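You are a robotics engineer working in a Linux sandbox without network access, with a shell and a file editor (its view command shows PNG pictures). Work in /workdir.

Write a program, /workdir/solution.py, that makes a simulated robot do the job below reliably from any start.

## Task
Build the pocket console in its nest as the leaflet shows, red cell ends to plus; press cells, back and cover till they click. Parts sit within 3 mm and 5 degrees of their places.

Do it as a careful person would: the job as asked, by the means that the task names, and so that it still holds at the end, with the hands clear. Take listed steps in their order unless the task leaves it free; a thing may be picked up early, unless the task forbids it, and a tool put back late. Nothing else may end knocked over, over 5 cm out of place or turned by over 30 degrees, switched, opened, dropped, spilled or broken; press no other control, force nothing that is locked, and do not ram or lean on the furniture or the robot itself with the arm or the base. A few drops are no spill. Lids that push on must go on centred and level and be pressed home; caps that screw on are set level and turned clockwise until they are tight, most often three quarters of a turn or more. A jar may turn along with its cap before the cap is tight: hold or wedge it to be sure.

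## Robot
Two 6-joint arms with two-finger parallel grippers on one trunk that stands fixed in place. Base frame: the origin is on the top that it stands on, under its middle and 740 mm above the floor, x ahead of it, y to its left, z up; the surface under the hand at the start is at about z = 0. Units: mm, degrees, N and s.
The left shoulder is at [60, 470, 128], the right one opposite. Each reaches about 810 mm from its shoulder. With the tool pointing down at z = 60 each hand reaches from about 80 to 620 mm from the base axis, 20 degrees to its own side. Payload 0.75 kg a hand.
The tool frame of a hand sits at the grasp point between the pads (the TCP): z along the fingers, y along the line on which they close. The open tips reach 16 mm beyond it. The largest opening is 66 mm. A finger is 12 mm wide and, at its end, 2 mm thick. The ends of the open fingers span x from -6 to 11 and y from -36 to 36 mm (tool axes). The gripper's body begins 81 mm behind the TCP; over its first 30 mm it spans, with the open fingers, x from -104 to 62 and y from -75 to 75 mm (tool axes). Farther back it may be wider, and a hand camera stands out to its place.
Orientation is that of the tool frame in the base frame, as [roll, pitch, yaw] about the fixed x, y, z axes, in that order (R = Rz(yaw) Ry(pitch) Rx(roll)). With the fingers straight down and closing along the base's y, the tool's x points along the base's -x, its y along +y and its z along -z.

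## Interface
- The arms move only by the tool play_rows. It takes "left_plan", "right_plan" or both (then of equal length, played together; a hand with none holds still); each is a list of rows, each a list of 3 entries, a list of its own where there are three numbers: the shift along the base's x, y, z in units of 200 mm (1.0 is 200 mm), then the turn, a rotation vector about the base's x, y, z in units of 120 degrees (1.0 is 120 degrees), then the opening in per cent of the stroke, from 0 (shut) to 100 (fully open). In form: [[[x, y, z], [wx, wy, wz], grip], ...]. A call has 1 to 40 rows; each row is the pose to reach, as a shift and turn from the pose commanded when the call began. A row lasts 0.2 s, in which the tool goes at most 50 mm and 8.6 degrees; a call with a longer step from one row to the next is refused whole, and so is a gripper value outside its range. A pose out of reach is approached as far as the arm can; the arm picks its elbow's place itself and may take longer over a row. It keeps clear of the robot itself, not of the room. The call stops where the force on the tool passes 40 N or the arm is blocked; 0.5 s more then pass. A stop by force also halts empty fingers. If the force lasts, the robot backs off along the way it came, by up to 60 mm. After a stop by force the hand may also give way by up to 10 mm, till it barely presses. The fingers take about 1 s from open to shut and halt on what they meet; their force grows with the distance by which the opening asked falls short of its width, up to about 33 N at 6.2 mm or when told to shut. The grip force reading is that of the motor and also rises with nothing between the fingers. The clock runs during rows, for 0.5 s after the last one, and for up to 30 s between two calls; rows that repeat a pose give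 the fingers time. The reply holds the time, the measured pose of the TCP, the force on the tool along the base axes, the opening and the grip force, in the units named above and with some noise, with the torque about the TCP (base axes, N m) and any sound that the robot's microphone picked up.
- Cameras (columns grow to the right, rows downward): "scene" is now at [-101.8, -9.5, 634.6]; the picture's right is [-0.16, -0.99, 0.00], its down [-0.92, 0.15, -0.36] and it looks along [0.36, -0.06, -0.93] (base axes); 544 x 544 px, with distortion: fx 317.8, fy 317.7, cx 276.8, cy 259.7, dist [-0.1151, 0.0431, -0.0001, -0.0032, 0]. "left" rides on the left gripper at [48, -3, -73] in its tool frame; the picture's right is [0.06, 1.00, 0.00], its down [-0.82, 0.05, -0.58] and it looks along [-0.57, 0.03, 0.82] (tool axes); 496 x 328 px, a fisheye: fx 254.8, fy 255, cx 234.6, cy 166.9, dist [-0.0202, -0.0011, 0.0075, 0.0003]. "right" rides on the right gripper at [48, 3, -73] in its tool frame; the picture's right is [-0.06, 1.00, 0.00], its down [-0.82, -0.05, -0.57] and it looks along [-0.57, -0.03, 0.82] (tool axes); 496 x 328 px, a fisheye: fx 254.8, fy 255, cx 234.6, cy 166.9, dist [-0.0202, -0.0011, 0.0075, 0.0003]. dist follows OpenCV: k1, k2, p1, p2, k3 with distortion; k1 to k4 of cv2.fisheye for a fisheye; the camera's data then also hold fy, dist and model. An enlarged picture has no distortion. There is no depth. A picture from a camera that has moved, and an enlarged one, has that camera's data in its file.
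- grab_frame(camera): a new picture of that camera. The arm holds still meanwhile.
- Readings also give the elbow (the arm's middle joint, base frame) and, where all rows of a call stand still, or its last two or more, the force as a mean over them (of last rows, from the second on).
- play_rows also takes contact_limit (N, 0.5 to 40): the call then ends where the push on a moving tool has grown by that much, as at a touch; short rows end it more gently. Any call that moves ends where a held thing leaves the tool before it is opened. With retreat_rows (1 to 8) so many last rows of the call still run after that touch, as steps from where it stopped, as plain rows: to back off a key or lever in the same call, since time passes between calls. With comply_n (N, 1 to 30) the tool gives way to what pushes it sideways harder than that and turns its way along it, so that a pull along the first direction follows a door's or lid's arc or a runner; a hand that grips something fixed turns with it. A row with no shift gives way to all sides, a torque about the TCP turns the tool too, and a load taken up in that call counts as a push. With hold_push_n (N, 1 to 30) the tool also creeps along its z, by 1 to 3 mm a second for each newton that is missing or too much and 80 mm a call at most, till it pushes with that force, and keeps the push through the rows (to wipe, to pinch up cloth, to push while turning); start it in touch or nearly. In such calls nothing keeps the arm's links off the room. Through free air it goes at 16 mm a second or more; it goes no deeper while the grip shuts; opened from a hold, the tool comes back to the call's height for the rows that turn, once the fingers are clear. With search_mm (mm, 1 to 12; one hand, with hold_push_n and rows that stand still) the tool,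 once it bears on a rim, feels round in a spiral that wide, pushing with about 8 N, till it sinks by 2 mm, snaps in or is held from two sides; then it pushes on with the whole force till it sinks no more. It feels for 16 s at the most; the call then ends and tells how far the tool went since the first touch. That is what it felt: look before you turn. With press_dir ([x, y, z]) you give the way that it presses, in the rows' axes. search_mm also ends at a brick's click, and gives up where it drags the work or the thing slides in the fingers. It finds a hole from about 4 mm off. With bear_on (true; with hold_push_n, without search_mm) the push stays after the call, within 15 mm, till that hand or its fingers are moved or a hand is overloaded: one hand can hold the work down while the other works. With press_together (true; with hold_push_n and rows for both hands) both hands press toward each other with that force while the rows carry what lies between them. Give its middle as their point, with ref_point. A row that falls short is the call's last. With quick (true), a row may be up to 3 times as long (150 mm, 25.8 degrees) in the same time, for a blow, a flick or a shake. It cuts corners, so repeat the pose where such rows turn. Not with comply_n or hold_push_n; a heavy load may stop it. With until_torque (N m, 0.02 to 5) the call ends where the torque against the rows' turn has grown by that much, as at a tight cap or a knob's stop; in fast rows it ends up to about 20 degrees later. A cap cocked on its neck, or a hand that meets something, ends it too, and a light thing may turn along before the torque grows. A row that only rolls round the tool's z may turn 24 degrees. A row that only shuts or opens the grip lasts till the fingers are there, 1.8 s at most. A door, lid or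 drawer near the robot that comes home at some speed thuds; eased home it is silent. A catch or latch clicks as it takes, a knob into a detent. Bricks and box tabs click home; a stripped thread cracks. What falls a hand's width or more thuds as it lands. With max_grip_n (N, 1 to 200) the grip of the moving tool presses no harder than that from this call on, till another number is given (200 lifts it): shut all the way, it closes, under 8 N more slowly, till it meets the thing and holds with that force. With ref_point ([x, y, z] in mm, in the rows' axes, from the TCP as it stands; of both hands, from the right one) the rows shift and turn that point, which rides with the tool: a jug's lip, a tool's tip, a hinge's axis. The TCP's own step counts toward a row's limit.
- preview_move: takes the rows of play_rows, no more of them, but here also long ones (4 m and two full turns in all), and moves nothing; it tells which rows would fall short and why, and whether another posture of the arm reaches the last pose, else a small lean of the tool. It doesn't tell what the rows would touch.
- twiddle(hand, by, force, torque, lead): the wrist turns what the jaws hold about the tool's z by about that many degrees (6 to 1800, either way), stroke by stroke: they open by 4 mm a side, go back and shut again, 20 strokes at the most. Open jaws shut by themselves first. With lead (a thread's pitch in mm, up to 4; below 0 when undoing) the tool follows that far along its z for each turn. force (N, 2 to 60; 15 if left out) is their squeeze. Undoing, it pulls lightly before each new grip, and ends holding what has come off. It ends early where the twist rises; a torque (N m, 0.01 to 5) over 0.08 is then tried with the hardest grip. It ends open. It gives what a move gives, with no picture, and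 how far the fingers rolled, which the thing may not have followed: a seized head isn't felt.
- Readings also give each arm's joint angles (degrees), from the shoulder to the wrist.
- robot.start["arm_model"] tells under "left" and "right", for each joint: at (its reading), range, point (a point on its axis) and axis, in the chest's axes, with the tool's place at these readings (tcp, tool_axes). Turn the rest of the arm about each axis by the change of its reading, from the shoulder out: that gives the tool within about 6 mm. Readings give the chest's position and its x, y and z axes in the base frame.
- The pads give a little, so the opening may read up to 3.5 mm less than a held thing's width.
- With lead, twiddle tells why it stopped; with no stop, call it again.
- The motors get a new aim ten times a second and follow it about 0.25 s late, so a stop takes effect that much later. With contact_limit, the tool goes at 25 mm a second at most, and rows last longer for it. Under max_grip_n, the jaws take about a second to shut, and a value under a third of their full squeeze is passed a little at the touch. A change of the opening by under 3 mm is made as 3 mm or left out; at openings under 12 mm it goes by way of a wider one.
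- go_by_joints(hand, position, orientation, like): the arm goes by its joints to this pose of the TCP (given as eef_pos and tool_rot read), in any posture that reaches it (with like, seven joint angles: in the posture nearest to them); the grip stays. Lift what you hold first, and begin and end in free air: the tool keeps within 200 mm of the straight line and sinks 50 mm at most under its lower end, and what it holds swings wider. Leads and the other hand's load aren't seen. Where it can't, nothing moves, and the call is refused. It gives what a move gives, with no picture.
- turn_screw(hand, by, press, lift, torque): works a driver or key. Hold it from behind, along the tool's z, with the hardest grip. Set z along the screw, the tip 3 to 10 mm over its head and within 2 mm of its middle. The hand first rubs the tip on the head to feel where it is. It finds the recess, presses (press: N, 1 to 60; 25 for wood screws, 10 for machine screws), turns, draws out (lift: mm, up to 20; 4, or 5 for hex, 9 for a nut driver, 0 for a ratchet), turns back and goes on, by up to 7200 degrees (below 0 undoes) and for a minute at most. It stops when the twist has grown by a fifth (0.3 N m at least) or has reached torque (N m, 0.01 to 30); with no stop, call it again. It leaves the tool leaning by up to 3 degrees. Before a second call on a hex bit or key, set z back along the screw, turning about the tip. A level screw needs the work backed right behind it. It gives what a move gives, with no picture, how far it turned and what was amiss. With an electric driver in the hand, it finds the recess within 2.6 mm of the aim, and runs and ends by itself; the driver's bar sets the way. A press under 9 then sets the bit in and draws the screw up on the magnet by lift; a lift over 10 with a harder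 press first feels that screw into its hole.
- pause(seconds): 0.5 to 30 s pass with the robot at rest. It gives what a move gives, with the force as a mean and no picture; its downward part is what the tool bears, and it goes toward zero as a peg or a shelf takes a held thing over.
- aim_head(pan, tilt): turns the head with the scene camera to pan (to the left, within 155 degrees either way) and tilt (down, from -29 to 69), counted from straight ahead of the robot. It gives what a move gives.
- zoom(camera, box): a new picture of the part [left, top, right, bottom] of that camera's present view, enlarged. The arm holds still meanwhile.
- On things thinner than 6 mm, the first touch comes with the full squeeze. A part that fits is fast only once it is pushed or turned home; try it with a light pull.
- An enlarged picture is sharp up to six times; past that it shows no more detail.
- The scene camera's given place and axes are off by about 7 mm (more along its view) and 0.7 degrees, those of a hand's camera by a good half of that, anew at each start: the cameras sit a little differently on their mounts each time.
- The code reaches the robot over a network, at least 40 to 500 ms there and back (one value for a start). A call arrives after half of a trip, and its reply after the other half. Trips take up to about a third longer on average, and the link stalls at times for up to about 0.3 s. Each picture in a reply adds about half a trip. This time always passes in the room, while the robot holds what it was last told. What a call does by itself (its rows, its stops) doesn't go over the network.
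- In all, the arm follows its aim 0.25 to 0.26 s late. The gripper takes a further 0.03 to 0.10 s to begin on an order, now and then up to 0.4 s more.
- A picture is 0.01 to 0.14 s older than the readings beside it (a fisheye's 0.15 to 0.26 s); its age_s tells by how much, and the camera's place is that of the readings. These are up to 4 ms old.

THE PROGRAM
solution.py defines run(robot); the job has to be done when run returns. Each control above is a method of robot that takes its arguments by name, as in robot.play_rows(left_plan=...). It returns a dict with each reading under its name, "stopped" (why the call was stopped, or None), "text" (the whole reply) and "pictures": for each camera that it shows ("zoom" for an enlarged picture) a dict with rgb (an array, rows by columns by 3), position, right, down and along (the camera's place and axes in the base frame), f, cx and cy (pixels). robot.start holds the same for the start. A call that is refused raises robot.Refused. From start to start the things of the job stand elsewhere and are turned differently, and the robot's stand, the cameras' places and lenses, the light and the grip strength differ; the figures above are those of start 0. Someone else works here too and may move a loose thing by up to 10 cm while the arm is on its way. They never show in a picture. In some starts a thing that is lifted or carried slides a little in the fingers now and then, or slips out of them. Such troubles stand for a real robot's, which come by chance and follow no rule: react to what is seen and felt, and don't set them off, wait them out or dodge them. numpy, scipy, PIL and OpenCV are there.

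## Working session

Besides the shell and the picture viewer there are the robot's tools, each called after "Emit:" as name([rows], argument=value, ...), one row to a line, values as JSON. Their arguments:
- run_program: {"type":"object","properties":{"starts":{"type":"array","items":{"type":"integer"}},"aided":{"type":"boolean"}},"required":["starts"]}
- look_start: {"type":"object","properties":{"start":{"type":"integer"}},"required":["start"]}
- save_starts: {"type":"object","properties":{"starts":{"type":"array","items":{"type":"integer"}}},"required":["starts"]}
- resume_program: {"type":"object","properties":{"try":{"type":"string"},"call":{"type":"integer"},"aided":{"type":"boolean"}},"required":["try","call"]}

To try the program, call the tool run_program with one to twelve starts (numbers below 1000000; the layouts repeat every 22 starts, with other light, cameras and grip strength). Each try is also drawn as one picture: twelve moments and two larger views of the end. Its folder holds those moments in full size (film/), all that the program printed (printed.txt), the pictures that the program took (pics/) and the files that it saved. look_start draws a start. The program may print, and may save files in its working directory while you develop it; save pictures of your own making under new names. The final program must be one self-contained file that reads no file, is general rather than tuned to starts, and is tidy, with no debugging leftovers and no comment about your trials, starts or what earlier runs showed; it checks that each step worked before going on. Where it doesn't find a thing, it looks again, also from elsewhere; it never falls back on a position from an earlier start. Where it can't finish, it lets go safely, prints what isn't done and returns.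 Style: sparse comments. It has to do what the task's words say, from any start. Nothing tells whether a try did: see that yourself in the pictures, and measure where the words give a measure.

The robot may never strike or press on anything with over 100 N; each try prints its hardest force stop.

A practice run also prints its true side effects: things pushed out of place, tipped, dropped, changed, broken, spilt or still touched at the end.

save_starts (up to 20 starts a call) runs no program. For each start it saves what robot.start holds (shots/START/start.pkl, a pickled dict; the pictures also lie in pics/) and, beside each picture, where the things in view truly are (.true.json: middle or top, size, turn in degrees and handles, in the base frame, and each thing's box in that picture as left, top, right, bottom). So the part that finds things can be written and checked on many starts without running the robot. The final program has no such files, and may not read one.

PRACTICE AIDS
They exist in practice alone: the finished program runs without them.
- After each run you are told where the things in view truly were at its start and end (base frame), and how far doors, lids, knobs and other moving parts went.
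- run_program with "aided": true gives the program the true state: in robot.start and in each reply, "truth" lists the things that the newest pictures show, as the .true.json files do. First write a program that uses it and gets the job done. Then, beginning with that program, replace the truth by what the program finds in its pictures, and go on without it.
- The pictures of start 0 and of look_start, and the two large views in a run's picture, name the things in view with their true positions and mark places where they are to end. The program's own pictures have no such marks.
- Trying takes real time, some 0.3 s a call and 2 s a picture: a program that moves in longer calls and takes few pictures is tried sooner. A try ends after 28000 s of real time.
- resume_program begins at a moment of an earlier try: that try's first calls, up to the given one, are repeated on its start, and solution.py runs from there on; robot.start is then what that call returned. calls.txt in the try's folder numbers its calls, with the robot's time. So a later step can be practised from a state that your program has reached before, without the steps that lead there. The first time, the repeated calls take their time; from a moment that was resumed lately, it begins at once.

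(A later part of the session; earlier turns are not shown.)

```bash
cd /workdir && cat src/a_geom.py src/b_kin.py src/c_cam.py src/d_shape.py src/d_tint.py
```

```text
from contextlib import suppress
from functools import lru_cache
from itertools import product

import cv2
import numpy as np
from scipy import ndimage
from scipy.linalg import block_diag
from scipy.spatial.distance import cdist
from scipy.spatial.transform import Rotation


# ---------------------------------------------------------------- geometry

def rot(vector_deg):
    return cv2.Rodrigues(np.radians(np.asarray(vector_deg, float)))[0]


def rotvec(R):
    return np.degrees(Rotation.from_matrix(R[:3, :3]).as_rotvec())


def pose(p=(0, 0, 0), R=None):
    T = np.eye(4)
    T[:3, 3] = p
    if R is not None:
        T[:3, :3] = R
    return T


def turn(x=0.0, y=0.0, z=0.0):
    return pose(R=rot([x, y, z]))


def shift(x=0.0, y=0.0, z=0.0):
    return pose([x, y, z])


def inv(T):
    return pose(-T[:3, :3].T @ T[:3, 3], T[:3, :3].T)


def apply(T, points):
    return np.asarray(points, float) @ T[:3, :3].T + T[:3, 3]


def unit(v):
    v = np.asarray(v, float)
    return v / np.maximum(np.linalg.norm(v, axis=-1, keepdims=True), 1e-12)


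def wrap(angle, period=360.0):
    return (angle + period / 2) % period - period / 2


def heading(T):
    return np.degrees(np.arctan2(T[1, 0] - T[0, 1], T[0, 0] + T[1, 1]))


def lean(T):
    return np.degrees(np.arccos(np.clip(T[2, 2], -1, 1)))


def slant(hand):
    return 180 - lean(hand)


def between(a, b):
    axis = np.cross(a, b)
    return rot(unit(axis) * np.degrees(np.arctan2(np.linalg.norm(axis), np.dot(a, b))))


def blend(A, B, s):
    return pose(A[:3, 3] + s * (B[:3, 3] - A[:3, 3]), rot(s * rotvec(B[:3, :3] @ A[:3, :3].T)) @ A[:3, :3])


def gap(A, B):
    return np.concatenate([B[:3, 3] - A[:3, 3], rotvec(B[:3, :3] @ A[:3, :3].T)])


def nudge(T, d):
    return pose(T[:3, 3] + d[:3], rot(d[3:]) @ T[:3, :3])


DOWN = turn(y=180)


class Chain:
    """The six moving joints of one arm, in the base frame."""

    def __init__(self, model, chest):
        live = [i for i, (low, high) in enumerate(model["range"]) if high > low]
        self.live = live
        self.at = np.array(model["at"])[live]
        self.range = np.array(model["range"])[live]
        self.point = apply(chest, np.array(model["point"])[live])
        self.axis = unit(np.array(model["axis"])[live] @ chest[:3, :3].T)
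        axes = Rotation.from_matrix(np.array(model["tool_axes"]).T).as_matrix()
        self.tool = chest @ pose(model["tcp"], axes)

    def forward(self, q):
        T, points, axes = np.eye(4), [], []
        for point, axis, angle in zip(self.point, self.axis, q - self.at):
            points.append(apply(T, point))
            axes.append(T[:3, :3] @ axis)
            R = rot(axis * angle)
            T = T @ pose(point - R @ point, R)
        T = T @ self.tool
        axes = np.array(axes)
        jacobian = np.vstack([np.radians(np.cross(axes, T[:3, 3] - points)).T, axes.T])
        return T, jacobian

    def fk(self, q):
        return self.forward(q)[0]

    def ik(self, T, q):
        q = np.array(q, float)
        for _ in range(60):
            now, jacobian = self.forward(q)
            step = np.linalg.lstsq(jacobian, gap(now, T), rcond=1e-5)[0]
            size = np.abs(step).max()
            q += step * min(1.0, 15.0 / max(size, 1e-9))
            if size < 1e-4:
                break
        return q


# ---------------------------------------------------------------- pictures

class View:
    """A picture with its lens; T is the camera's pose in the frame that is worked in."""

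    def __init__(self, data):
        self.rgb = np.asarray(data["rgb"])
        self.f = np.array([data["f"], data.get("fy", data["f"])], float)
        self.c = np.array([data["cx"], data["cy"]], float)
        self.k = np.asarray(data["dist"], float) if "dist" in data else None
        self.fisheye = data.get("model") == "fisheye"
        u, _, v = np.linalg.svd(np.array([data["right"], data["down"], data["along"]], float).T)
        self.T = pose(data["position"], u @ v)
        self.size, self.slopes = np.array(self.rgb.shape[1::-1]), {}

    def pixel(self, local):
        xy = local[..., :2] / np.maximum(local[..., 2:], 1e-3)
        if self.k is not None:
            k, r2 = self.k, np.sum(xy ** 2, -1, keepdims=True) + 1e-12
            if self.fisheye:
                a = np.arctan(np.sqrt(r2))
                xy = xy / np.sqrt(r2) * a * (1 + k[0] * a ** 2 + k[1] * a ** 4 + k[2] * a ** 6 + k[3] * a ** 8)
            else:
                cross = 2 * xy[..., :1] * xy[..., 1:]
                xy = xy * (1 + k[0] * r2 + k[1] * r2 ** 2) + cross * k[[2, 3]] + (r2 + 2 * xy ** 2) * k[[3, 2]]
        return xy * self.f + self.c

    def project(self, points):
        return self.pixel(apply(inv(self.T), points))

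    def rays(self, pixels):
        xy = (np.asarray(pixels, float) - self.c) / self.f
        if self.k is not None:
            flat = xy.reshape(-1, 1, 2)
            undo = cv2.fisheye.undistortPoints if self.fisheye else cv2.undistortPoints
            xy = undo(flat, np.eye(3), self.k).reshape(xy.shape)
        return unit(np.concatenate([xy, np.ones_like(xy[..., :1])], -1)) @ self.T[:3, :3].T

    def on_level(self, pixels, z):
        d = self.rays(pixels)
        return self.T[:3, 3] + d * (z - self.T[2, 3]) / np.minimum(d[..., 2:], -1e-3)

    def inside(self, pixels, margin=0):
        return np.all((pixels >= margin) & (pixels <= self.size - 1 - margin), -1)

    def gradients(self, blur):
        """Colour gradients at a blur, evened out over enlargement and shade."""
        blur = max(blur, np.clip(self.f[0] / 900, 0.9, 2.0))
        if blur not in self.slopes:
            smooth = cv2.GaussianBlur(self.rgb.astype(np.float32), (0, 0), blur)
            gain = blur / 0.9 * np.clip(100 / (smooth.mean(2, keepdims=True) + 1), 1, 3) ** 0.5
            self.slopes[blur] = [cv2.Sobel(smooth, -1, 1 - k, k) / 8 * gain.astype(np.float32) for k in (0, 1)]
        return self.slopes[blur]


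# ---------------------------------------------------------------- solid models

class Solid:
    """A convex body between two outlines with equally many corners, less any holes."""

    def __init__(self, low, high, colour=None, holes=(), traced=True):
        self.low, self.high = np.array(low, float), np.array(high, float)
        self.colour, self.holes, self.traced = colour, list(holes), traced
        corners = np.vstack([self.low, self.high])
        self.middle = corners.mean(0)
        self.radius = np.linalg.norm(corners - self.middle, axis=1).max()
        low2, high2 = np.roll(self.low, -1, 0), np.roll(self.high, -1, 0)
        caps = [np.cross(ring, np.roll(ring, -1, 0)).sum(0) for ring in (self.low, self.high)]
        normals = unit(np.vstack([np.cross(high2 - self.low, self.high - low2), caps]))
        on = np.vstack([(self.low + high2) / 2, self.low.mean(0), self.high.mean(0)])
        self.normals = normals * np.where(np.sum(normals * (on - self.middle), 1) < 0, -1, 1)[:, None]
        self.offsets = (corners @ self.normals.T).max(0)
        n = len(self.low)
        side = self.normals[:n]
        self.edges = np.concatenate([
            np.stack([self.high, high2, side, np.tile(self.normals[-1], (n, 1))], 1),
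            np.stack([self.low, low2, side, np.tile(self.normals[-2], (n, 1))], 1),
            np.stack([self.low, self.high, side, np.roll(side, 1, 0)], 1)])
        if np.linalg.norm(self.high.mean(0) - self.low.mean(0)) < 0.15:
            self.edges = self.edges[:n]

    def moved(self, T):
        return Solid(apply(T, self.low), apply(T, self.high), self.colour,
                     [h.moved(T) for h in self.holes], self.traced)

    def span(self, origin, rays):
        slope = rays @ self.normals.T
        t = (self.offsets - self.normals @ origin) / np.where(np.abs(slope) < 1e-9, 1e-9, slope)
        ins, outs = np.where(slope < -1e-9, t, -1e9), np.where(slope >= -1e-9, t, 1e9)
        return ins.max(1), outs.min(1), ins.argmax(1), outs.argmin(1)

    def hit(self, origin, rays):
        t, end, face, _ = self.span(origin, rays)
        normal = self.normals[face]
        spans = [(h, *h.span(origin, rays)) for h in self.holes]
        for hole, a, b, _, out in spans * min(len(spans), 2):
            through = (a <= t + 1e-2) & (b > t) & (b > a)
            t = np.where(through, b, t)
            normal[through] = -hole.normals[out[through]]
        return np.where((t < end - 2e-2) & (t > 0), t, np.inf), normal

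    def depth(self, points):
        """How far points lie inside (negative: at least that far outside)."""
        d = (self.offsets - points @ self.normals.T).min(-1)
        for hole in self.holes:
            d = np.minimum(d, -hole.depth(points))
        return d


def prism(outline, z0, z1, colour=None, top=None, **more):
    outline = np.asarray(outline, float)
    top = outline if top is None else np.asarray(top, float)
    return Solid(np.c_[outline, np.full(len(outline), z0)], np.c_[top, np.full(len(top), z1)], colour, **more)


def rectangle(x0, x1, y0, y1):
    return [(x0, y0), (x1, y0), (x1, y1), (x0, y1)]


def block(x0, x1, y0, y1, z0, z1, colour=None, **more):
    return prism(rectangle(x0, x1, y0, y1), z0, z1, colour, **more)


def slab(x, y, dx, dy, z0, z1, colour=None, **more):
    return block(x - dx / 2, x + dx / 2, y - dy / 2, y + dy / 2, z0, z1, colour, **more)


def circle(x, y, r, n=32):
    a = (np.arange(n) + 0.5) * 2 * np.pi / n
    return np.c_[np.cos(a), np.sin(a)] * r * (1 + 3.3 / n ** 2) + (x, y)


def disc(x, y, r, z0, z1, colour=None, r1=None, **more):
    n = 32 if r > 4 else 20
    return prism(circle(x, y, r, n), z0, z1, colour, circle(x, y, r1 or r, n), **more)


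class Shape:
    def __init__(self, solids):
        self.solids = solids
        self.middles = np.array([s.middle for s in solids])
        self.radii = np.array([s.radius for s in solids])
        traced = [(p, p is not s) for s in solids if s.traced for p in [s] + s.holes if p.traced]
        self.edges = np.concatenate([p.edges for p, _ in traced]) if traced else np.zeros((0, 4, 3))
        self.hollow = np.concatenate([np.full(len(p.edges), h) for p, h in traced] + [np.zeros(0, bool)])
        self.corners = np.vstack([np.vstack([s.low, s.high]) for s in solids])
        self.middle = (self.corners.min(0) + self.corners.max(0)) / 2
        self.size = np.linalg.norm(self.corners - self.middle, axis=1).max()

    def clearance(self, points, within):
        """The least distance of the points from the shape, negative inside, and within at the most."""
        points = points[np.linalg.norm(points - self.middle, axis=1) < self.size + within]
        near = cdist(self.middles, points) < self.radii[:, None] + within
        return min([within] + [-self.solids[k].depth(points[near[k]]).max() for k in np.flatnonzero(near.any(1))])


def cast(bodies, origin, rays):
    """Distance, shaded colour and body number of what each ray meets; bodies are (shape, pose)."""
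    distance, colour, owner = np.full(len(rays), np.inf), np.full((len(rays), 3), np.nan), np.full(len(rays), -1)
    for number, (shape, T) in enumerate(bodies):
        o, d = apply(inv(T), origin), rays @ T[:3, :3]
        to = shape.middle - o
        passing = np.flatnonzero(to @ to - (d @ to) ** 2 < shape.size ** 2)
        to = shape.middles - o
        near = np.sum(to ** 2, 1) - (d[passing] @ to.T) ** 2 < shape.radii ** 2
        for k in np.flatnonzero(near.any(0)):
            solid, which = shape.solids[k], passing[near[:, k]]
            t, normal = solid.hit(o, d[which])
            first = t < distance[which]
            which = which[first]
            distance[which], owner[which] = t[first], number
            light = 0.62 + 0.38 * (normal[first] @ T[2, :3])
            colour[which] = np.nan if solid.colour is None else np.outer(light, solid.colour)
    return distance, colour, owner


# ---------------------------------------------------------------- fitting models to edges

class Trace:
    """Points on a model's edges that a view should show, with the colour step expected across each."""

    def __init__(self, view, shape, T, others=(), count=500):
        self.view = view
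        eye = view.T[:3, 3]
        a, b, n1, n2 = shape.edges.transpose(1, 0, 2)
        toward = apply(inv(T), eye) - (a + b) / 2
        f1, f2 = np.sum(n1 * toward, 1) > 0, np.sum(n2 * toward, 1) > 0
        sharp = np.sum(n1 * n2, 1) < 0.85
        usable = np.where(sharp, f1 | f2 | shape.hollow, (f1 != f2) & ~shape.hollow)
        reach = np.linalg.norm(np.cross(b - a, unit(toward)), axis=1) / np.linalg.norm(toward, axis=1)
        ends = np.cumsum(reach * view.f[0] * usable)
        at = np.arange(1.0, ends[-1], max(2.5, ends[-1] / 12000))
        edge = np.searchsorted(ends, at)
        part = (ends[edge] - at) / (ends - np.r_[0, ends[:-1]])[edge]
        points = a[edge] + (b - a)[edge] * part[:, None]
        local = apply(inv(view.T) @ T, points)
        keep = np.flatnonzero(view.inside(view.pixel(local), 4) & (local[:, 2] > 15))
        self.spacing = max(2.5, ends[-1] / 12000) * max(1.0, len(keep) / 2 / count)
        if len(keep) > 2 * count:
            keep = keep[np.linspace(0, len(keep) - 1, 2 * count).astype(int)]
        self.edge, self.part, self.points = edge[keep], part[keep], points[keep]
        self.tangents = unit(b - a)[self.edge]
        self.step = self.hue = np.zeros((len(keep), 3))
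        self.weight = self.loose = np.ones(len(keep))
        if not len(keep):
            return
        px, normal = self.place(T)
        world = apply(T, self.points)
        rays = np.vstack([unit(world - eye), view.rays(px + 1.2 * normal), view.rays(px - 1.2 * normal)])
        distance, colour, owner = cast([(shape, T), *others], eye, rays)
        distance, colour, owner = distance.reshape(3, -1), colour.reshape(3, -1, 3), owner.reshape(3, -1)
        own = np.linalg.norm(world - eye, axis=1)
        step = colour[1] - colour[2]
        size = np.linalg.norm(step, axis=1)
        drop = np.abs(np.minimum(distance[1], 1e4) - np.minimum(distance[2], 1e4)) > 1.5 + 6 * own / view.f[0]
        touches = (np.abs(distance[1:] - own) < 0.6 + 5 * own / view.f[0]) & (owner[1:] == 0)
        covered = ((distance[1:] < own - 1.0) & (owner[1:] > 0)).any(0)
        plain = size < 12
        self.step = np.nan_to_num(unit(step)) * ~plain[:, None]
        shade = colour[1:].mean(2, keepdims=True)
        hue = np.subtract(*colour[1:] / shade)
        tinted = np.linalg.norm(hue, axis=1) > 0.08
        mean = unit(np.add(*colour[1:] / shade))
        self.hue = np.nan_to_num(unit(hue - mean * np.sum(hue * mean, 1, keepdims=True))) * tinted[:, None]
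        shaded = ~tinted & (np.abs(np.log(shade[0] / shade[1])[:, 0]) < 0.55)
        self.loose = np.where(self.step.any(1), 0.4 * shaded, 0.7)
        self.weight = np.where(plain, 0.4, np.where(shaded, 0.55, np.clip(np.nan_to_num(size, nan=70) / 70, 0.6, 1.0)))
        self.select((distance[0] > own - 0.35) & touches.any(0) & ~covered & (~plain | drop))

    def select(self, keep):
        for name in ("edge", "part", "points", "tangents", "step", "hue", "loose", "weight"):
            setattr(self, name, getattr(self, name)[keep])

    def place(self, T):
        M = inv(self.view.T) @ T
        px = self.view.pixel(apply(M, self.points))
        along = unit(self.view.pixel(apply(M, self.points + 0.1 * self.tangents)) - px)
        return px, np.c_[-along[:, 1], along[:, 0]]

    def response(self, px, normal, offsets, blur=0.0):
        """The strength of the expected edge at offsets (points, n, 2) from each point."""
        at = (px[:, None] + offsets).astype(np.float32)
        gx, gy = (cv2.remap(g, at, None, cv2.INTER_LINEAR) for g in self.view.gradients(blur))
        g = gx * normal[:, None, :1] + gy * normal[:, None, 1:]
        size = np.linalg.norm(g, axis=2)
        aligned = size / (np.sqrt(np.sum(gx ** 2 + gy ** 2, 2)) + 0.3)
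        signed = np.maximum(np.einsum("pnc,pc->pn", g, self.step), 0) ** 2 / (size + 1e-6)
        tinted = 1.5 * np.einsum("pnc,pc->pn", g, self.hue)
        return np.max([signed, tinted, self.loose[:, None] * size], 0) * aligned ** 2

    def evidence(self, T, offsets, blur, fineness):
        """How much the picture speaks for the model when that is moved by each of the offsets."""
        r = self.response(*self.place(T), offsets[None], blur)
        return self.weight @ (r / (r + 5.0) - 0.3) * self.spacing / fineness

    def match(self, T, reach):
        """Finds the edge across each point, within reach pixels."""
        px, normal = self.place(T)
        s = np.arange(-np.ceil(reach) - 1, np.ceil(reach) + 1.5)
        r = self.response(px, normal, s[None, :, None] * normal[:, None])
        peak = (r[:, 1:-1] >= r[:, :-2]) & (r[:, 1:-1] > r[:, 2:])
        k = 1 + np.argmax(peak * np.sqrt(r[:, 1:-1]) * np.exp(-0.7 * (s[1:-1] / reach) ** 2), 1)
        i = np.arange(len(k))
        before, here, after = r[i, k - 1], r[i, k], r[i, k + 1]
        off = s[k] + np.clip(0.5 * (after - before) / np.maximum(2 * here - before - after, 1e-6), -0.5, 0.5)
        self.normal, self.found = normal, px + off[:, None] * normal
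        self.strength = np.clip((here - 0.8) / 2.0, 0, 1) * peak[i, k - 1]
        return off

    def misses(self, T):
        return np.sum((self.view.project(apply(T, self.points)) - self.found) * self.normal, 1)

    def slopes(self, T):
        px = self.view.project(apply(T, self.points) + 0.01 * np.eye(4, 3)[:, None])
        return np.sum((px[:3] - px[3]) * self.normal, 2).T / 0.01


def trace_in(view, shape, T, others, count):
    """A trace that is drawn more densely if little of the model shows."""
    trace = Trace(view, shape, T, others, count)
    return trace if len(trace.points) > count / 3 else Trace(view, shape, T, others, 4 * count)


def scale(view, point):
    """Pixels per millimetre at a point."""
    return view.f[0] / np.linalg.norm(point - view.T[:3, 3])


class Fit:
    """A pose with the share of the model's edges that agree, and the covariance about its centre."""

    def __init__(self, T, score=0.0, count=0, doubt=None, centre=None, evidence=-np.inf):
        self.T, self.score, self.count, self.doubt, self.centre, self.evidence = T, score, count, doubt, centre, evidence


def fit(views, shape, T, others=(), reach=2.0, spread=(5, 5, 5, 5, 5, 5), prior=None, axes=np.eye(3),
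        centre=None, slack=0.03, count=400, rounds=12):
    """Moves a model onto the edges in the views.

    spread is how far (mm and degrees, along axes) it may be from prior, slack how far each view may be off.
    others are the bodies round it, or a function that gives them for a view.
    """
    prior = T if prior is None else prior
    middle = shape.middle if centre is None else np.asarray(centre, float)
    around = others if callable(others) else lambda view: others
    to_middle, frame = shift(*middle), block_diag(axes, axes)
    stiffness = [frame @ np.diag(1.0 / np.square(spread)) @ frame.T]
    for view in views:
        sight = apply(T, middle) - view.T[:3, 3]
        stiffness.append(np.linalg.inv(slack ** 2 * np.eye(3) + np.outer(sight, sight) * (0.06 / shape.size) ** 2))
    stiffness, offsets = block_diag(*stiffness), np.zeros((len(views), 3))
    traces, traced_at = {}, None
    for number in range(rounds):
        moved = np.inf if traced_at is None else np.abs(gap(traced_at, T) * np.repeat([1, shape.size / 57], 3)).max()
        if moved > 0.8 or (number == 6 and moved > 0.2):
            traces = {k: trace_in(v, shape, shift(*offsets[k]) @ T, around(v), count) for k, v in enumerate(views)}
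            traces, traced_at = {k: t for k, t in traces.items() if len(t.points) > 5}, T
        if not traces:
            return Fit(T)
        rows = []
        for k, trace in traces.items():
            seen = shift(*offsets[k]) @ T
            span = max(reach * scale(trace.view, apply(T, trace.points.mean(0))), 2.5)
            trace.match(seen, span)
            J = np.zeros((len(trace.points), len(stiffness)))
            J[:, 6 + 3 * k:9 + 3 * k] = J[:, :3] = trace.slopes(seen)
            J[:, 3:6] = np.radians(np.cross((trace.points - middle) @ T[:3, :3].T, J[:, :3]))
            weight = trace.weight * trace.strength * min(1.0, 150 / len(J)) / max(1.0, span / 5) ** 2
            rows.append((J, trace.misses(seen), weight, np.full(len(J), span)))
        J, miss, weight, span = (np.concatenate(column) for column in zip(*rows))
        off, d = np.r_[gap(prior @ to_middle, T @ to_middle), offsets.ravel()], np.zeros(len(stiffness))
        for soft in (1.0, 0.5, 0.3, 0.3):
            w = weight / (1 + ((miss + J @ d) / (soft * span)) ** 2) ** 2
            H = stiffness + J.T @ (J * w[:, None])
            d = -np.linalg.solve(H, stiffness @ off + J.T @ (w * miss))
        T, offsets = nudge(T @ to_middle, d[:6]) @ inv(to_middle), offsets + d[6:].reshape(-1, 3)
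        if span.max() <= 2.5 and np.abs(d).max() < 0.03:
            break
        reach *= 0.6
    agree = total = evidence = 0.0
    for k, trace in traces.items():
        fineness = scale(trace.view, apply(T, middle))
        near = max(1.2, 0.18 * fineness)
        close = np.abs(trace.match(shift(*offsets[k]) @ T, near + 1.3)) < near
        agree += trace.weight @ (trace.strength * close)
        total += trace.weight.sum()
        evidence += trace.weight @ (trace.strength * close - 0.45) * trace.spacing / fineness
    return Fit(T, agree / total, total, np.linalg.inv(H)[:6, :6], apply(T, middle), evidence)


def slide(view, shape, T, others=(), reach=15.0, turns=(0,), count=200, steps=14):
    """Tries a model at shifts across the view, and turned about the upright; gives the best pose and its evidence."""
    trace, best = Trace(view, shape, T, others, count), (T, -np.inf)
    if len(trace.points) < 6:
        return T, 0.0
    middle = apply(T, trace.points.mean(0))
    fineness = scale(view, middle)
    grid = np.linspace(-1, 1, 2 * int(np.clip(reach * fineness / 2, 2, steps)) + 1) * reach * fineness
    offsets = np.array(list(product(grid, grid)))
    for angle in turns:
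        turned = shift(*middle) @ turn(z=angle) @ shift(*-middle) @ T
        evidence = trace.evidence(turned, offsets, round(grid[1] - grid[0]) * 0.45, fineness)
        k = np.argmax(evidence)
        if evidence[k] > best[1]:
            at = view.project(middle)
            eye, swing = view.T[:3, 3], between(*view.rays([at, at + offsets[k]]))
            best = shift(*(eye + swing @ (middle - eye) - middle)) @ turned, evidence[k]
    return best


# ---------------------------------------------------------------- finding things by colour

def tint(rgb):
    """Two measures of hue and a lightly weighted one of brightness."""
    log = np.log(np.asarray(rgb, np.float32) + 8)
    return np.stack([log[..., 0] - log[..., 1], log[..., 2] - log[..., 1], 0.3 * log.mean(-1)], -1)


def lattice(middle, half, pitch):
    steps = [np.arange(-int(h / pitch), int(h / pitch) + 1) * pitch for h in half]
    return np.stack(np.meshgrid(*steps, [0.0], indexing="ij"), -1)[:, :, 0] + middle


class Sheet:
    """A view laid out on a level plane, and how much each spot differs from the bodies known to be there."""

    def __init__(self, view, bodies, middle, half, pitch):
        self.pitch, self.eye, self.points = pitch, view.T[:3, 3], lattice(middle, half, pitch)
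        px = view.project(self.points)
        smooth = cv2.GaussianBlur(view.rgb, (0, 0), max(0.3, 0.35 * pitch * scale(view, middle)))
        self.tint = tint(cv2.remap(smooth, px.astype(np.float32), None, cv2.INTER_LINEAR))
        self.rays = unit(self.points - self.eye)
        distance, colour, owner = cast(bodies, self.eye, self.rays.reshape(-1, 3))
        self.distance, owner = distance.reshape(px.shape[:2]), owner.reshape(px.shape[:2])
        known = tint(colour).reshape(self.tint.shape)
        seen = view.inside(px) & (self.rays @ view.T[:3, 2] > 0.3) & np.isfinite(known[..., 0])
        self.novelty = np.zeros(seen.shape, np.float32)
        if not seen.any():
            return
        self.tint -= np.median((self.tint - known)[seen], 0)
        for body in np.unique(owner[seen]):
            mine = seen & (owner == body)
            known[mine] += np.clip(np.median((self.tint - known)[mine], 0), -0.1, 0.1)
        step = max(1, round(1.2 / pitch))
        differences = [np.sum((self.tint - np.roll(known, (i * step, j * step), (0, 1))) ** 2, -1)
                       for i in (-1, 0, 1) for j in (-1, 0, 1)]
        least = np.nan_to_num(np.min(differences, 0)) * seen
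        self.novelty = (least ** 2 / (least ** 2 + 0.13 ** 4)).astype(np.float32)

    def likeness(self, paint):
        width = 0.17 + 0.18 * np.linalg.norm(paint[:2] - tint(GREY)[:2])
        return np.exp(-0.5 * np.sum((self.tint - paint) ** 2, -1) / width ** 2).astype(np.float32)

    def merit(self, bodies, yaws):
        """How well each spot matches a group of bodies, judged by its colours from above, and at which yaw."""
        size = max(np.linalg.norm(apply(T, shape.corners)[:, :2], axis=1).max() for shape, T in bodies)
        rim = 3 + 0.1 * size
        points = lattice(np.zeros(3), (size + rim + self.pitch,) * 2, self.pitch)
        eye = np.array([0, 0, 5000.0])
        _, colour, owner = cast(bodies, eye, unit(points - eye).reshape(-1, 3))
        inside = (owner >= 0).reshape(points.shape[:2])
        paints = tint(np.where(np.isnan(colour), GREY, colour)).reshape(points.shape)
        ring = ~inside & (ndimage.distance_transform_edt(~inside) * self.pitch < rim)
        layers, left = [], inside.copy()
        while left.sum() > 0.04 * inside.sum():
            values, counts = np.unique(paints[left].round(1), axis=0, return_counts=True)
            paint = values[counts.argmax()]
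            mask = left & (np.linalg.norm(paints - paint, axis=-1) < 0.15)
            left &= ~mask
            kernel = mask / inside.sum() - 0.6 * ring / ring.sum() * mask.sum() / inside.sum()
            layers.append((self.novelty * self.likeness(paint), kernel.astype(np.float32)))
        maps = []
        for yaw in yaws:
            M = cv2.getRotationMatrix2D(((len(points) - 1) / 2,) * 2, float(yaw), 1.0)
            maps.append(sum(cv2.filter2D(layer, -1, cv2.warpAffine(kernel, M, kernel.shape), borderType=cv2.BORDER_CONSTANT)
                            for layer, kernel in layers))
        return np.max(maps, 0), np.asarray(yaws)[np.argmax(maps, 0)]

    def peaks(self, merit, apart, count):
        merit, found = merit.copy(), []
        for _ in range(count):
            found.append(np.unravel_index(merit.argmax(), merit.shape))
            merit[np.linalg.norm(self.points - self.points[found[-1]], axis=-1) < apart] = -1
        return found

    def behind(self, merit, points):
        """The merit of the spots that lie in line with the points."""
        corner = self.points[0, 0]
        spots = self.eye + (points - self.eye) * (corner[2] - self.eye[2]) / (points[:, 2:] - self.eye[2])
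        return ndimage.map_coordinates(merit, (spots - corner)[:, :2].T / self.pitch, order=1)
```

```bash
cd /workdir && cat src/e_models.py src/e_pose.py
```

```text
# ---------------------------------------------------------------- the kit
# Frames: x away from the robot, y to its left, z up, each part as it lies in the finished console.

MAT, TAN, PURPLE, STEEL, IVORY = (120, 165, 148), (205, 192, 168), (140, 95, 195), (170, 174, 184), (215, 212, 202)
ORANGE, TEAL, RED, GREEN = (225, 120, 52), (30, 140, 145), (205, 55, 55), (35, 115, 62)
WHITE, GREY, SLATE, DARK, BLACK = (215, 217, 222), (160, 163, 170), (92, 96, 110), (62, 62, 68), (46, 46, 50)
SIGNS = (-1, 1)
FLOOR, WALL = 22.0, 31.75


def face_shape():
    cuts = [slab(0, 0, 33.2, 44.2, 19.9, FLOOR), disc(9, 42, 5.55, 19, FLOOR + 0.02), disc(1, 57, 5.55, 19, FLOOR + 0.02),
            slab(-3, -50, 21.9, 7.9, 19, FLOOR), slab(-3, -50, 7.9, 21.9, 19, FLOOR)]
    solids = [slab(0, 0, 58, 144, 20, FLOOR, PURPLE, holes=cuts),
              slab(0, 0, 33.2, 44.2, 19.1, 19.2, (160, 168, 162), traced=False),
              block(-29, -27.15, -72, 72, FLOOR, WALL, PURPLE), block(27.15, 29, -40.5, 40.5, FLOOR, WALL, PURPLE),
              disc(-16, 47, 10.2, FLOOR, 24.45, PURPLE, holes=[disc(-16, 47, 9.33, FLOOR, 24.45)])]
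    solids += [disc(x, y, 7.37, FLOOR - 0.03, FLOOR + 0.04, paint, holes=[disc(x, y, 5.55, 20, 23, traced=False)])
               for x, y, paint in ((9, 42, (55, 165, 175)), (1, 57, ORANGE))]
    solids += [slab(-20.5 + 3 * i, 47, 1.2, 11.1, FLOOR - 0.03, FLOOR + 0.04, DARK) for i in range(4)]
    for x, y in ((19.5, 30), (-19.1, -32)):
        solids += [disc(x, y, 2.9, FLOOR, 32, PURPLE), disc(x, y, 1.5, 32, 35.2, PURPLE),
                   disc(x, y, 1.5, 35.2, 36.9, PURPLE, r1=0.45)]
    for b in SIGNS:
        solids += [block(-27.15, 29, b * 70.15, b * 72, FLOOR, WALL, PURPLE),
                   block(27.15, 29, b * 63.5, b * 70.15, FLOOR, WALL, PURPLE),
                   block(21.8, 23, b * 42, b * 62, FLOOR, 25.5, PURPLE),
                   disc(17, b * 66, 2.15, FLOOR, 32, PURPLE), disc(-21, b * 65.7, 2.15, FLOOR, 32, PURPLE)]
        for a in SIGNS:
            solids += [block(a * 20.5, a * 21.7, b * 19.1, b * 25.5, FLOOR, 25.7, PURPLE),
                       block(a * 15, a * 20.5, b * 25.5, b * 26.7, FLOOR, 25.7, PURPLE),
                       block(a * 25.2, a * 26.9, b * 20, b * 28, FLOOR, 34.4, PURPLE),
                       block(a * 12, a * 20, b * 68.2, b * 69.9, FLOOR, 34.4, PURPLE)]
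    return Shape(solids)


def nest_shape():
    clamps = [clamp for s in SIGNS for clamp in (block(s * 30.2, s * 37, -25.9, 25.9, 14.5, 24.3, IVORY),
                                                 block(-19.9, 19.9, s * 73, s * 80, 14.5, 24.3, IVORY))]
    return Shape([slab(0, 0, 94.1, 182.3, 0, 14.5, STEEL)] + clamps)


def tray_shape(x, y, stands):
    solids = [slab(0, 0, 2 * x, 2 * y, 0, 4, TAN), block(x - 2.65, x, -39, 39, 9.9, 30, traced=False)]
    for s in SIGNS:
        solids += [block(s * x, s * (x - 2.65), -y, y, 4, 9.9, TAN),
                   block(2.65 - x, x - 2.65, s * y, s * (y - 2.65), 4, 9.9, TAN)]
    return Shape(solids + stands)


def key_tray_shape():
    stands = [(54, -14, 21.7, 21.7), (-2, 56, 15.7, 15.7), (-2, 18, 10.6, 10.6), (-2, -14.4, 10.6, 10.6),
              (-50.6, 34, 9.8, 21.9), (-50.6, -30, 9.8, 21.9), (54, -60, 18, 18), (-2, -58, 10, 25.8)]
    return tray_shape(89.8, 94.8, [slab(*stand, 4, 10, TAN) for stand in stands]
                      + [slab(52, 46, 32, 42, 4, 10, TAN, traced=False)])


def board_tray_shape():
    cradles = [slab(x, y, 16, 5, 4, 12, TAN, traced=False) for x in (-56, -88) for y in (-61, -31)]
    return tray_shape(124.7, 94.8, cradles)


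def speaker_shape():
    return Shape([disc(0, 0, 8.25, 0, 0.75, r1=9), disc(0, 0, 9, 0.75, 4), disc(0, 0, 9, 4, 4.7, r1=6), disc(0, 0, 6, 4.7, 8),
                  disc(0, 0, 5.9, 8, 8.02, WHITE, traced=False), disc(0, 0, 4.52, 8.02, 8.05, DARK),
                  disc(0, 0, 8.2, -0.02, 0, WHITE, traced=False), disc(0, 0, 7.75, -0.02, -0.05, DARK)])


def screen_shape():
    return Shape([slab(0, 0, 39.5, 49.5, 0.1, 7.15, (120, 115, 108)), slab(0, 0, 39.5, 49.5, 7.1, 7.2, WHITE, traced=False),
                  block(-19.75, -8.8, -13.1, 13.1, 7.2, 7.28, (220, 140, 70))])


def round_key_shape(paint):
    return Shape([disc(0, 0, 4, 0, 0.9, paint, r1=4.84), disc(0, 0, 4.84, 0.9, 5.3, paint),
                  disc(0, 0, 6.3, 5.3, 11, paint, holes=[disc(0, 0, 4.35, 8.25, 11)])])


def cross_key_shape():
    return Shape([slab(0, 0, 20.2, 6.26, 0.35, 5.02, DARK), slab(0, 0, 6.26, 20.2, 0.35, 5.02, DARK),
                  disc(0, 0, 12.47, 5.02, 11.02, DARK, holes=[disc(0, 0, 9.56, 8, 11.02)]),
                  disc(0, 0, 3, 0, 0.35, DARK, traced=False)])


def shoulder_key_shape():
    return Shape([block(-1.2, 3.9, -10.6, 10.6, 0, 9.4, GREY), block(-3.85, -1.2, -12.9, 12.9, 0, 9.4, GREY)])


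def oval_pad_shape():
    a = np.linspace(0, np.pi, 17)
    end = np.c_[7.35 * np.cos(a), 7.35 * np.sin(a) + 8.45]
    solids = [prism(np.vstack([end, -end]), 3.2, 6.25, WHITE)]
    for y in (-8.5, 8.5):
        solids += [disc(0, y, 2.16, 6.25, 6.45, DARK), disc(0, y, 3.5, 0, 3.2, WHITE, traced=False)]
    return Shape(solids)


def round_pad_shape():
    dots = [disc(x, y, 2.16, 6.3, 6.5, DARK) for x, y in ((7.5, 0), (0, 7.5), (-7.5, 0), (0, -7.5))]
    return Shape([disc(0, 0, 12.57, 3.5, 5.7, WHITE), disc(0, 0, 12.57, 5.7, 6.3, WHITE, r1=11.97),
                  disc(0, 0, 8.5, 0, 3.5, WHITE, traced=False)] + dots)


def board_shape():
    solids = [slab(0, 0, 48, 134, 0, 1.55, GREEN, holes=[disc(19.5, 30, 2, -1, 1.55), disc(-19.1, -32, 2, -1, 1.55)]),
              slab(4, -48, 14, 14, 1.55, 3.05, BLACK), slab(-4, 44, 15.9, 7.7, 1.55, 3.55, BLACK),
              slab(-18.9, -48, 8.1, 9.3, 1.55, 5.2)] + [disc(x, 58, 3.15, 1.55, 8.1, (25, 35, 70)) for x in (-2, 10)]
    for x in (-13, 13):
        solids += [slab(x, 0, 11, 45.2, 1.55, 2.3, BLACK), block(x - 6.55, x + 6.55, -24.75, -22.55, 9.8, 10.7, RED)]
        for b in SIGNS:
            solids.append(block(x - 6.5, x + 6.5, b * 22.6, b * 24.7, 1.55, 10.6, BLACK))
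            solids += [block(x + a * 5.6, x + a * 7.1, b * 13, b * 19, 1.55, 7.6, BLACK) for a in SIGNS]
    return Shape(solids)


def cell_shape():
    pieces = [disc(0, 0, 5.08, -21.3, -10.2, RED), disc(0, 0, 5.08, -10.2, 21.65, (66, 68, 80)),
              disc(0, 0, 5.08, 21.65, 22.1, WHITE, r1=4.6, traced=False), disc(0, 0, 1.8, -22.2, -21.3, traced=False)]
    return Shape([piece.moved(turn(x=-90)) for piece in pieces])


def back_shape():
    cuts = [slab(0, 0, 43, 52, 14.7, 16.6), slab(0, 0, 54.3, 140.3, -1, 14.8, traced=False)]
    return Shape([slab(0, 0, 57.8, 143.8, 0, 16.6, PURPLE, holes=cuts)])


def cover_shape():
    return Shape([slab(0, 0, 46.4, 56.2, 3.5, 7, SLATE), slab(0, 0, 42, 51, 0, 3.5, SLATE, traced=False)])


@lru_cache(maxsize=None)
def jaws(width):
    """Both fingers in the hand's frame, whose origin lies between their ends."""
    solids = []
    for s in SIGNS:
        def cut(x0, x1, y0, y1):
            return [(x, s * (width / 2 + y)) for x, y in ((x0, y0), (x1, y0), (x1, y1), (x0, y1))]
        waist = cut(-19.3, 13.1, 3.95, 19.5)
        solids += [prism(waist, -40, 0, BLACK, cut(-5.04, 5.04, -0.13, 1.45)),
                   prism(cut(-27, 18, 6.2, 24), -62, -40, BLACK, waist, traced=False),
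                   prism(cut(10, 27, 6, 24), -68, -54, BLACK, cut(10, 25, 5.5, 23), traced=False)]
    shape = Shape(solids)
    outer = shape.edges[:, :2, 2].max(1) > -39
    shape.edges, shape.hollow = shape.edges[outer], shape.hollow[outer]
    return shape


def skin(solid, pitch, part=1.0):
    """Points all over a solid's sides, from its high end over the given part of its length."""
    length, points = np.linalg.norm(solid.high - solid.low, axis=1).max() * part, []
    for s in np.linspace(0, part, 2 + int(length / pitch)):
        ring = solid.high + s * (solid.low - solid.high)
        for a, b in zip(ring, np.roll(ring, -1, 0)):
            points.append(np.linspace(a, b, 1 + int(np.linalg.norm(b - a) / pitch), endpoint=False))
    return np.vstack(points)


@lru_cache(maxsize=None)
def hand_points(width):
    """The fingers, with the strips that their ends sweep on the way in, and the bulk behind them."""
    fingers = jaws(width).solids
    swept = [block(-5, 5, s * width / 2, s * (width / 2 + 0.1), -12, 0) for s in SIGNS]
    bulk = [block(-108, 58, -75, 75, -127, -96), block(-40, 40, -40, 40, -230, -127),
            slab(0, 0, 42, 42, -25, 0).moved(shift(44, 0, -88) @ turn(y=-35))]
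    return (np.vstack([skin(f, 1.3, 0.3) for f in fingers[::3]] + [skin(s, 2.0) for s in swept]
                      + [skin(f, 5.0) for f in fingers]), np.vstack([skin(b, 18.0) for b in bulk]))


TABLE = Shape([block(-400, 900, -900, 900, -30, 0, MAT, traced=False)]), np.eye(4)
FEET = Shape([prism(circle(60, y, r, 8), z0, z1, traced=False) for y in (-470, 470)
              for r, z0, z1 in ((105, 0, 12.5), (65, 12.5, 80))] + [disc(0, 0, 48, 0, 40, traced=False)]), np.eye(4)
POST = Shape([disc(0, 0, 34, 40, 600)]), np.eye(4)
CLUTTER = Shape([prism(rectangle(148, 430, -310, 350), 0, 270, top=rectangle(220, 430, -310, 350)),
                 prism(rectangle(60, 215, -610, -398), 0, 100, top=rectangle(85, 190, -580, -425)),
                 block(50, 190, 450, 590, 0, 45)])  # room for the leaflet and the heaps of cloth, from the nest


# ---------------------------------------------------------------- how a loose part lies

def attitudes(part):
    """Rotations that cover the ways in which a part can come to rest."""
    found, fine = [], part.axis == 2 or part.turns == 4
    for tilt in np.arange(0, 181, 15) if fine else (0, 25, 50, 90, 180) if part.shape.size < 25 else (0, 18, 180):
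        ways = 1 + int((20 if fine else 13) * abs(np.sin(np.radians(tilt))) + 1e-6)
        pitch = 15 if ways == 1 else 90 if fine or tilt == 90 else 22.5
        spins = [0] if part.axis == 2 else np.arange(0, 360 / part.turns, pitch)
        found += [turn(z=way) @ turn(y=tilt) @ turn(z=spin)
                  for way in np.arange(ways) * 360 / ways for spin in spins]
    return found


class Relief:
    """The heights of the known bodies round a point, on which a part must rest."""

    def __init__(self, bodies, point, part):
        eye, self.part = np.r_[point[:2], 5000], part
        self.grid = lattice(np.r_[point[:2], 0], (36 + 1.5 * part.shape.size,) * 2, 1.0)
        self.height = 5000 - cast(bodies, eye, unit(self.grid - eye).reshape(-1, 3))[0].reshape(self.grid.shape[:2])
        self.limits = ndimage.minimum_filter(self.height, 4), ndimage.maximum_filter(self.height, 3)
        self.points = part.points[::1 + len(part.points) // 150] - part.shape.middle

    def bearing(self, R, spots):
        """The least and greatest height of the part's middle over each spot, when it is turned by R."""
        points = apply(R, self.points)
        cells = np.round(spots[..., None, :2] + points[:, :2] - self.grid[0, 0, :2]).astype(int).clip(0, len(self.grid) - 1)
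        return [(height[cells[..., 0], cells[..., 1]] - points[:, 2]).max(-1) for height in self.limits]

    def amiss(self, R, spots, heights):
        """How far the part would be sunk in; floating counts less, for it may lie on something unknown."""
        low, high = self.bearing(R, spots)
        return np.maximum(low - 0.4 - heights, 0) + 0.3 * np.clip(heights - high - 0.7, 0, 6)

    def places(self, point):
        """Places round a point where the part's middle can lie, and how likely each one is."""
        size = self.part.shape.size
        spots, heights = lattice(np.r_[point[:2], 0], (30 + size / 2,) * 2, 2.0)[:, :, None], np.arange(3, 60, 2.0)
        turns = [np.eye(4)] + [turn(z=way) @ turn(y=tilt) for way in range(0, 360, 60) for tilt in (350 / size, 700 / size)]
        amiss = np.min([self.amiss(R, spots, heights) for R in turns], 0)
        away = np.linalg.norm((spots - point)[..., :2], axis=-1)
        chance = np.exp(-0.5 * (amiss / 1.2) ** 2 - 0.5 * (away / (12 + size / 3)) ** 2) * (amiss < 1.7)
        return (spots + np.outer(heights, [0, 0, 1]))[chance > 0.02], chance[chance > 0.02]


def sweep(views, others, relief, point, turns, reach, pitch):
    """Tries a part turned in many ways at places all round a point; gives the best pose for each turn, best first."""
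    shape, steps = relief.part.shape, np.arange(-reach, reach + 0.01, pitch)
    places = point + np.stack(np.meshgrid(steps, steps, steps, indexing="ij"), -1)
    evidence = np.array([-2 * shape.size * relief.amiss(R, places[:, :, :1], places[..., 2]).ravel() for R in turns])
    places = places.reshape(-1, 3)
    for view, near in zip(views, others):
        fineness = scale(view, point)
        cell = max(1, round(0.8 * pitch * fineness))
        cells, which = np.unique(np.round((view.project(places) - view.project(point)) / cell), axis=0, return_inverse=True)
        for k, R in enumerate(turns):
            T = shift(*point) @ R @ shift(*-shape.middle)
            lift = np.clip(relief.bearing(R, point)[0] - point[2], 0, reach)
            trace = Trace(view, shape, shift(z=lift) @ T, near, 60)
            if len(trace.points) > 5:
                evidence[k] += trace.evidence(T, cell * cells, 0.45 * cell, fineness)[which.ravel()]
    return [shift(*places[evidence[k].argmax()]) @ turns[k] @ shift(*-shape.middle) for k in np.argsort(-evidence.max(1))]


def recognise(views, relief, point, around):
    """Finds a part's pose near a point, from views of several sides."""
    part, others = relief.part, [around(view) for view in views]
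    shape, turns = part.shape, attitudes(part)

    def refine(T):
        return fit(views, shape, T, around, 0.13 * shape.size, (3, 3, 3, 12, 12, 12), slack=0.15, count=120)

    def worth(found):
        middle = apply(found.T, shape.middle)
        return found.evidence + shape.size * (0.5 * found.T[2, 2] - 3 * relief.amiss(pose(R=found.T[:3, :3]), middle, middle[2]))

    for reach, pitch, stride in ((7.0, 1.4, 2), (3.2, 0.8, 1)):
        ranked = sweep(views, others, relief, point, turns[::stride], reach, pitch)
        point = np.median([apply(T, shape.middle) for T in ranked[:3]], 0)
    tried = []
    for T in ranked:
        if len(tried) < 8 and all(np.linalg.norm(gap(other, part.like(T, other))[3:]) > 20 for other in tried):
            tried.append(T)
    best = max(map(refine, tried), key=worth)
    best = max([best] + [refine(shift(*step) @ best.T) for step in 1.5 * np.r_[np.eye(3), -np.eye(3)]], key=worth)
    if part.turns == 4:
        best = max([best] + [refine(best.T @ turn(z=spin)) for spin in range(10, 90, 10)], key=worth)
    return best
```

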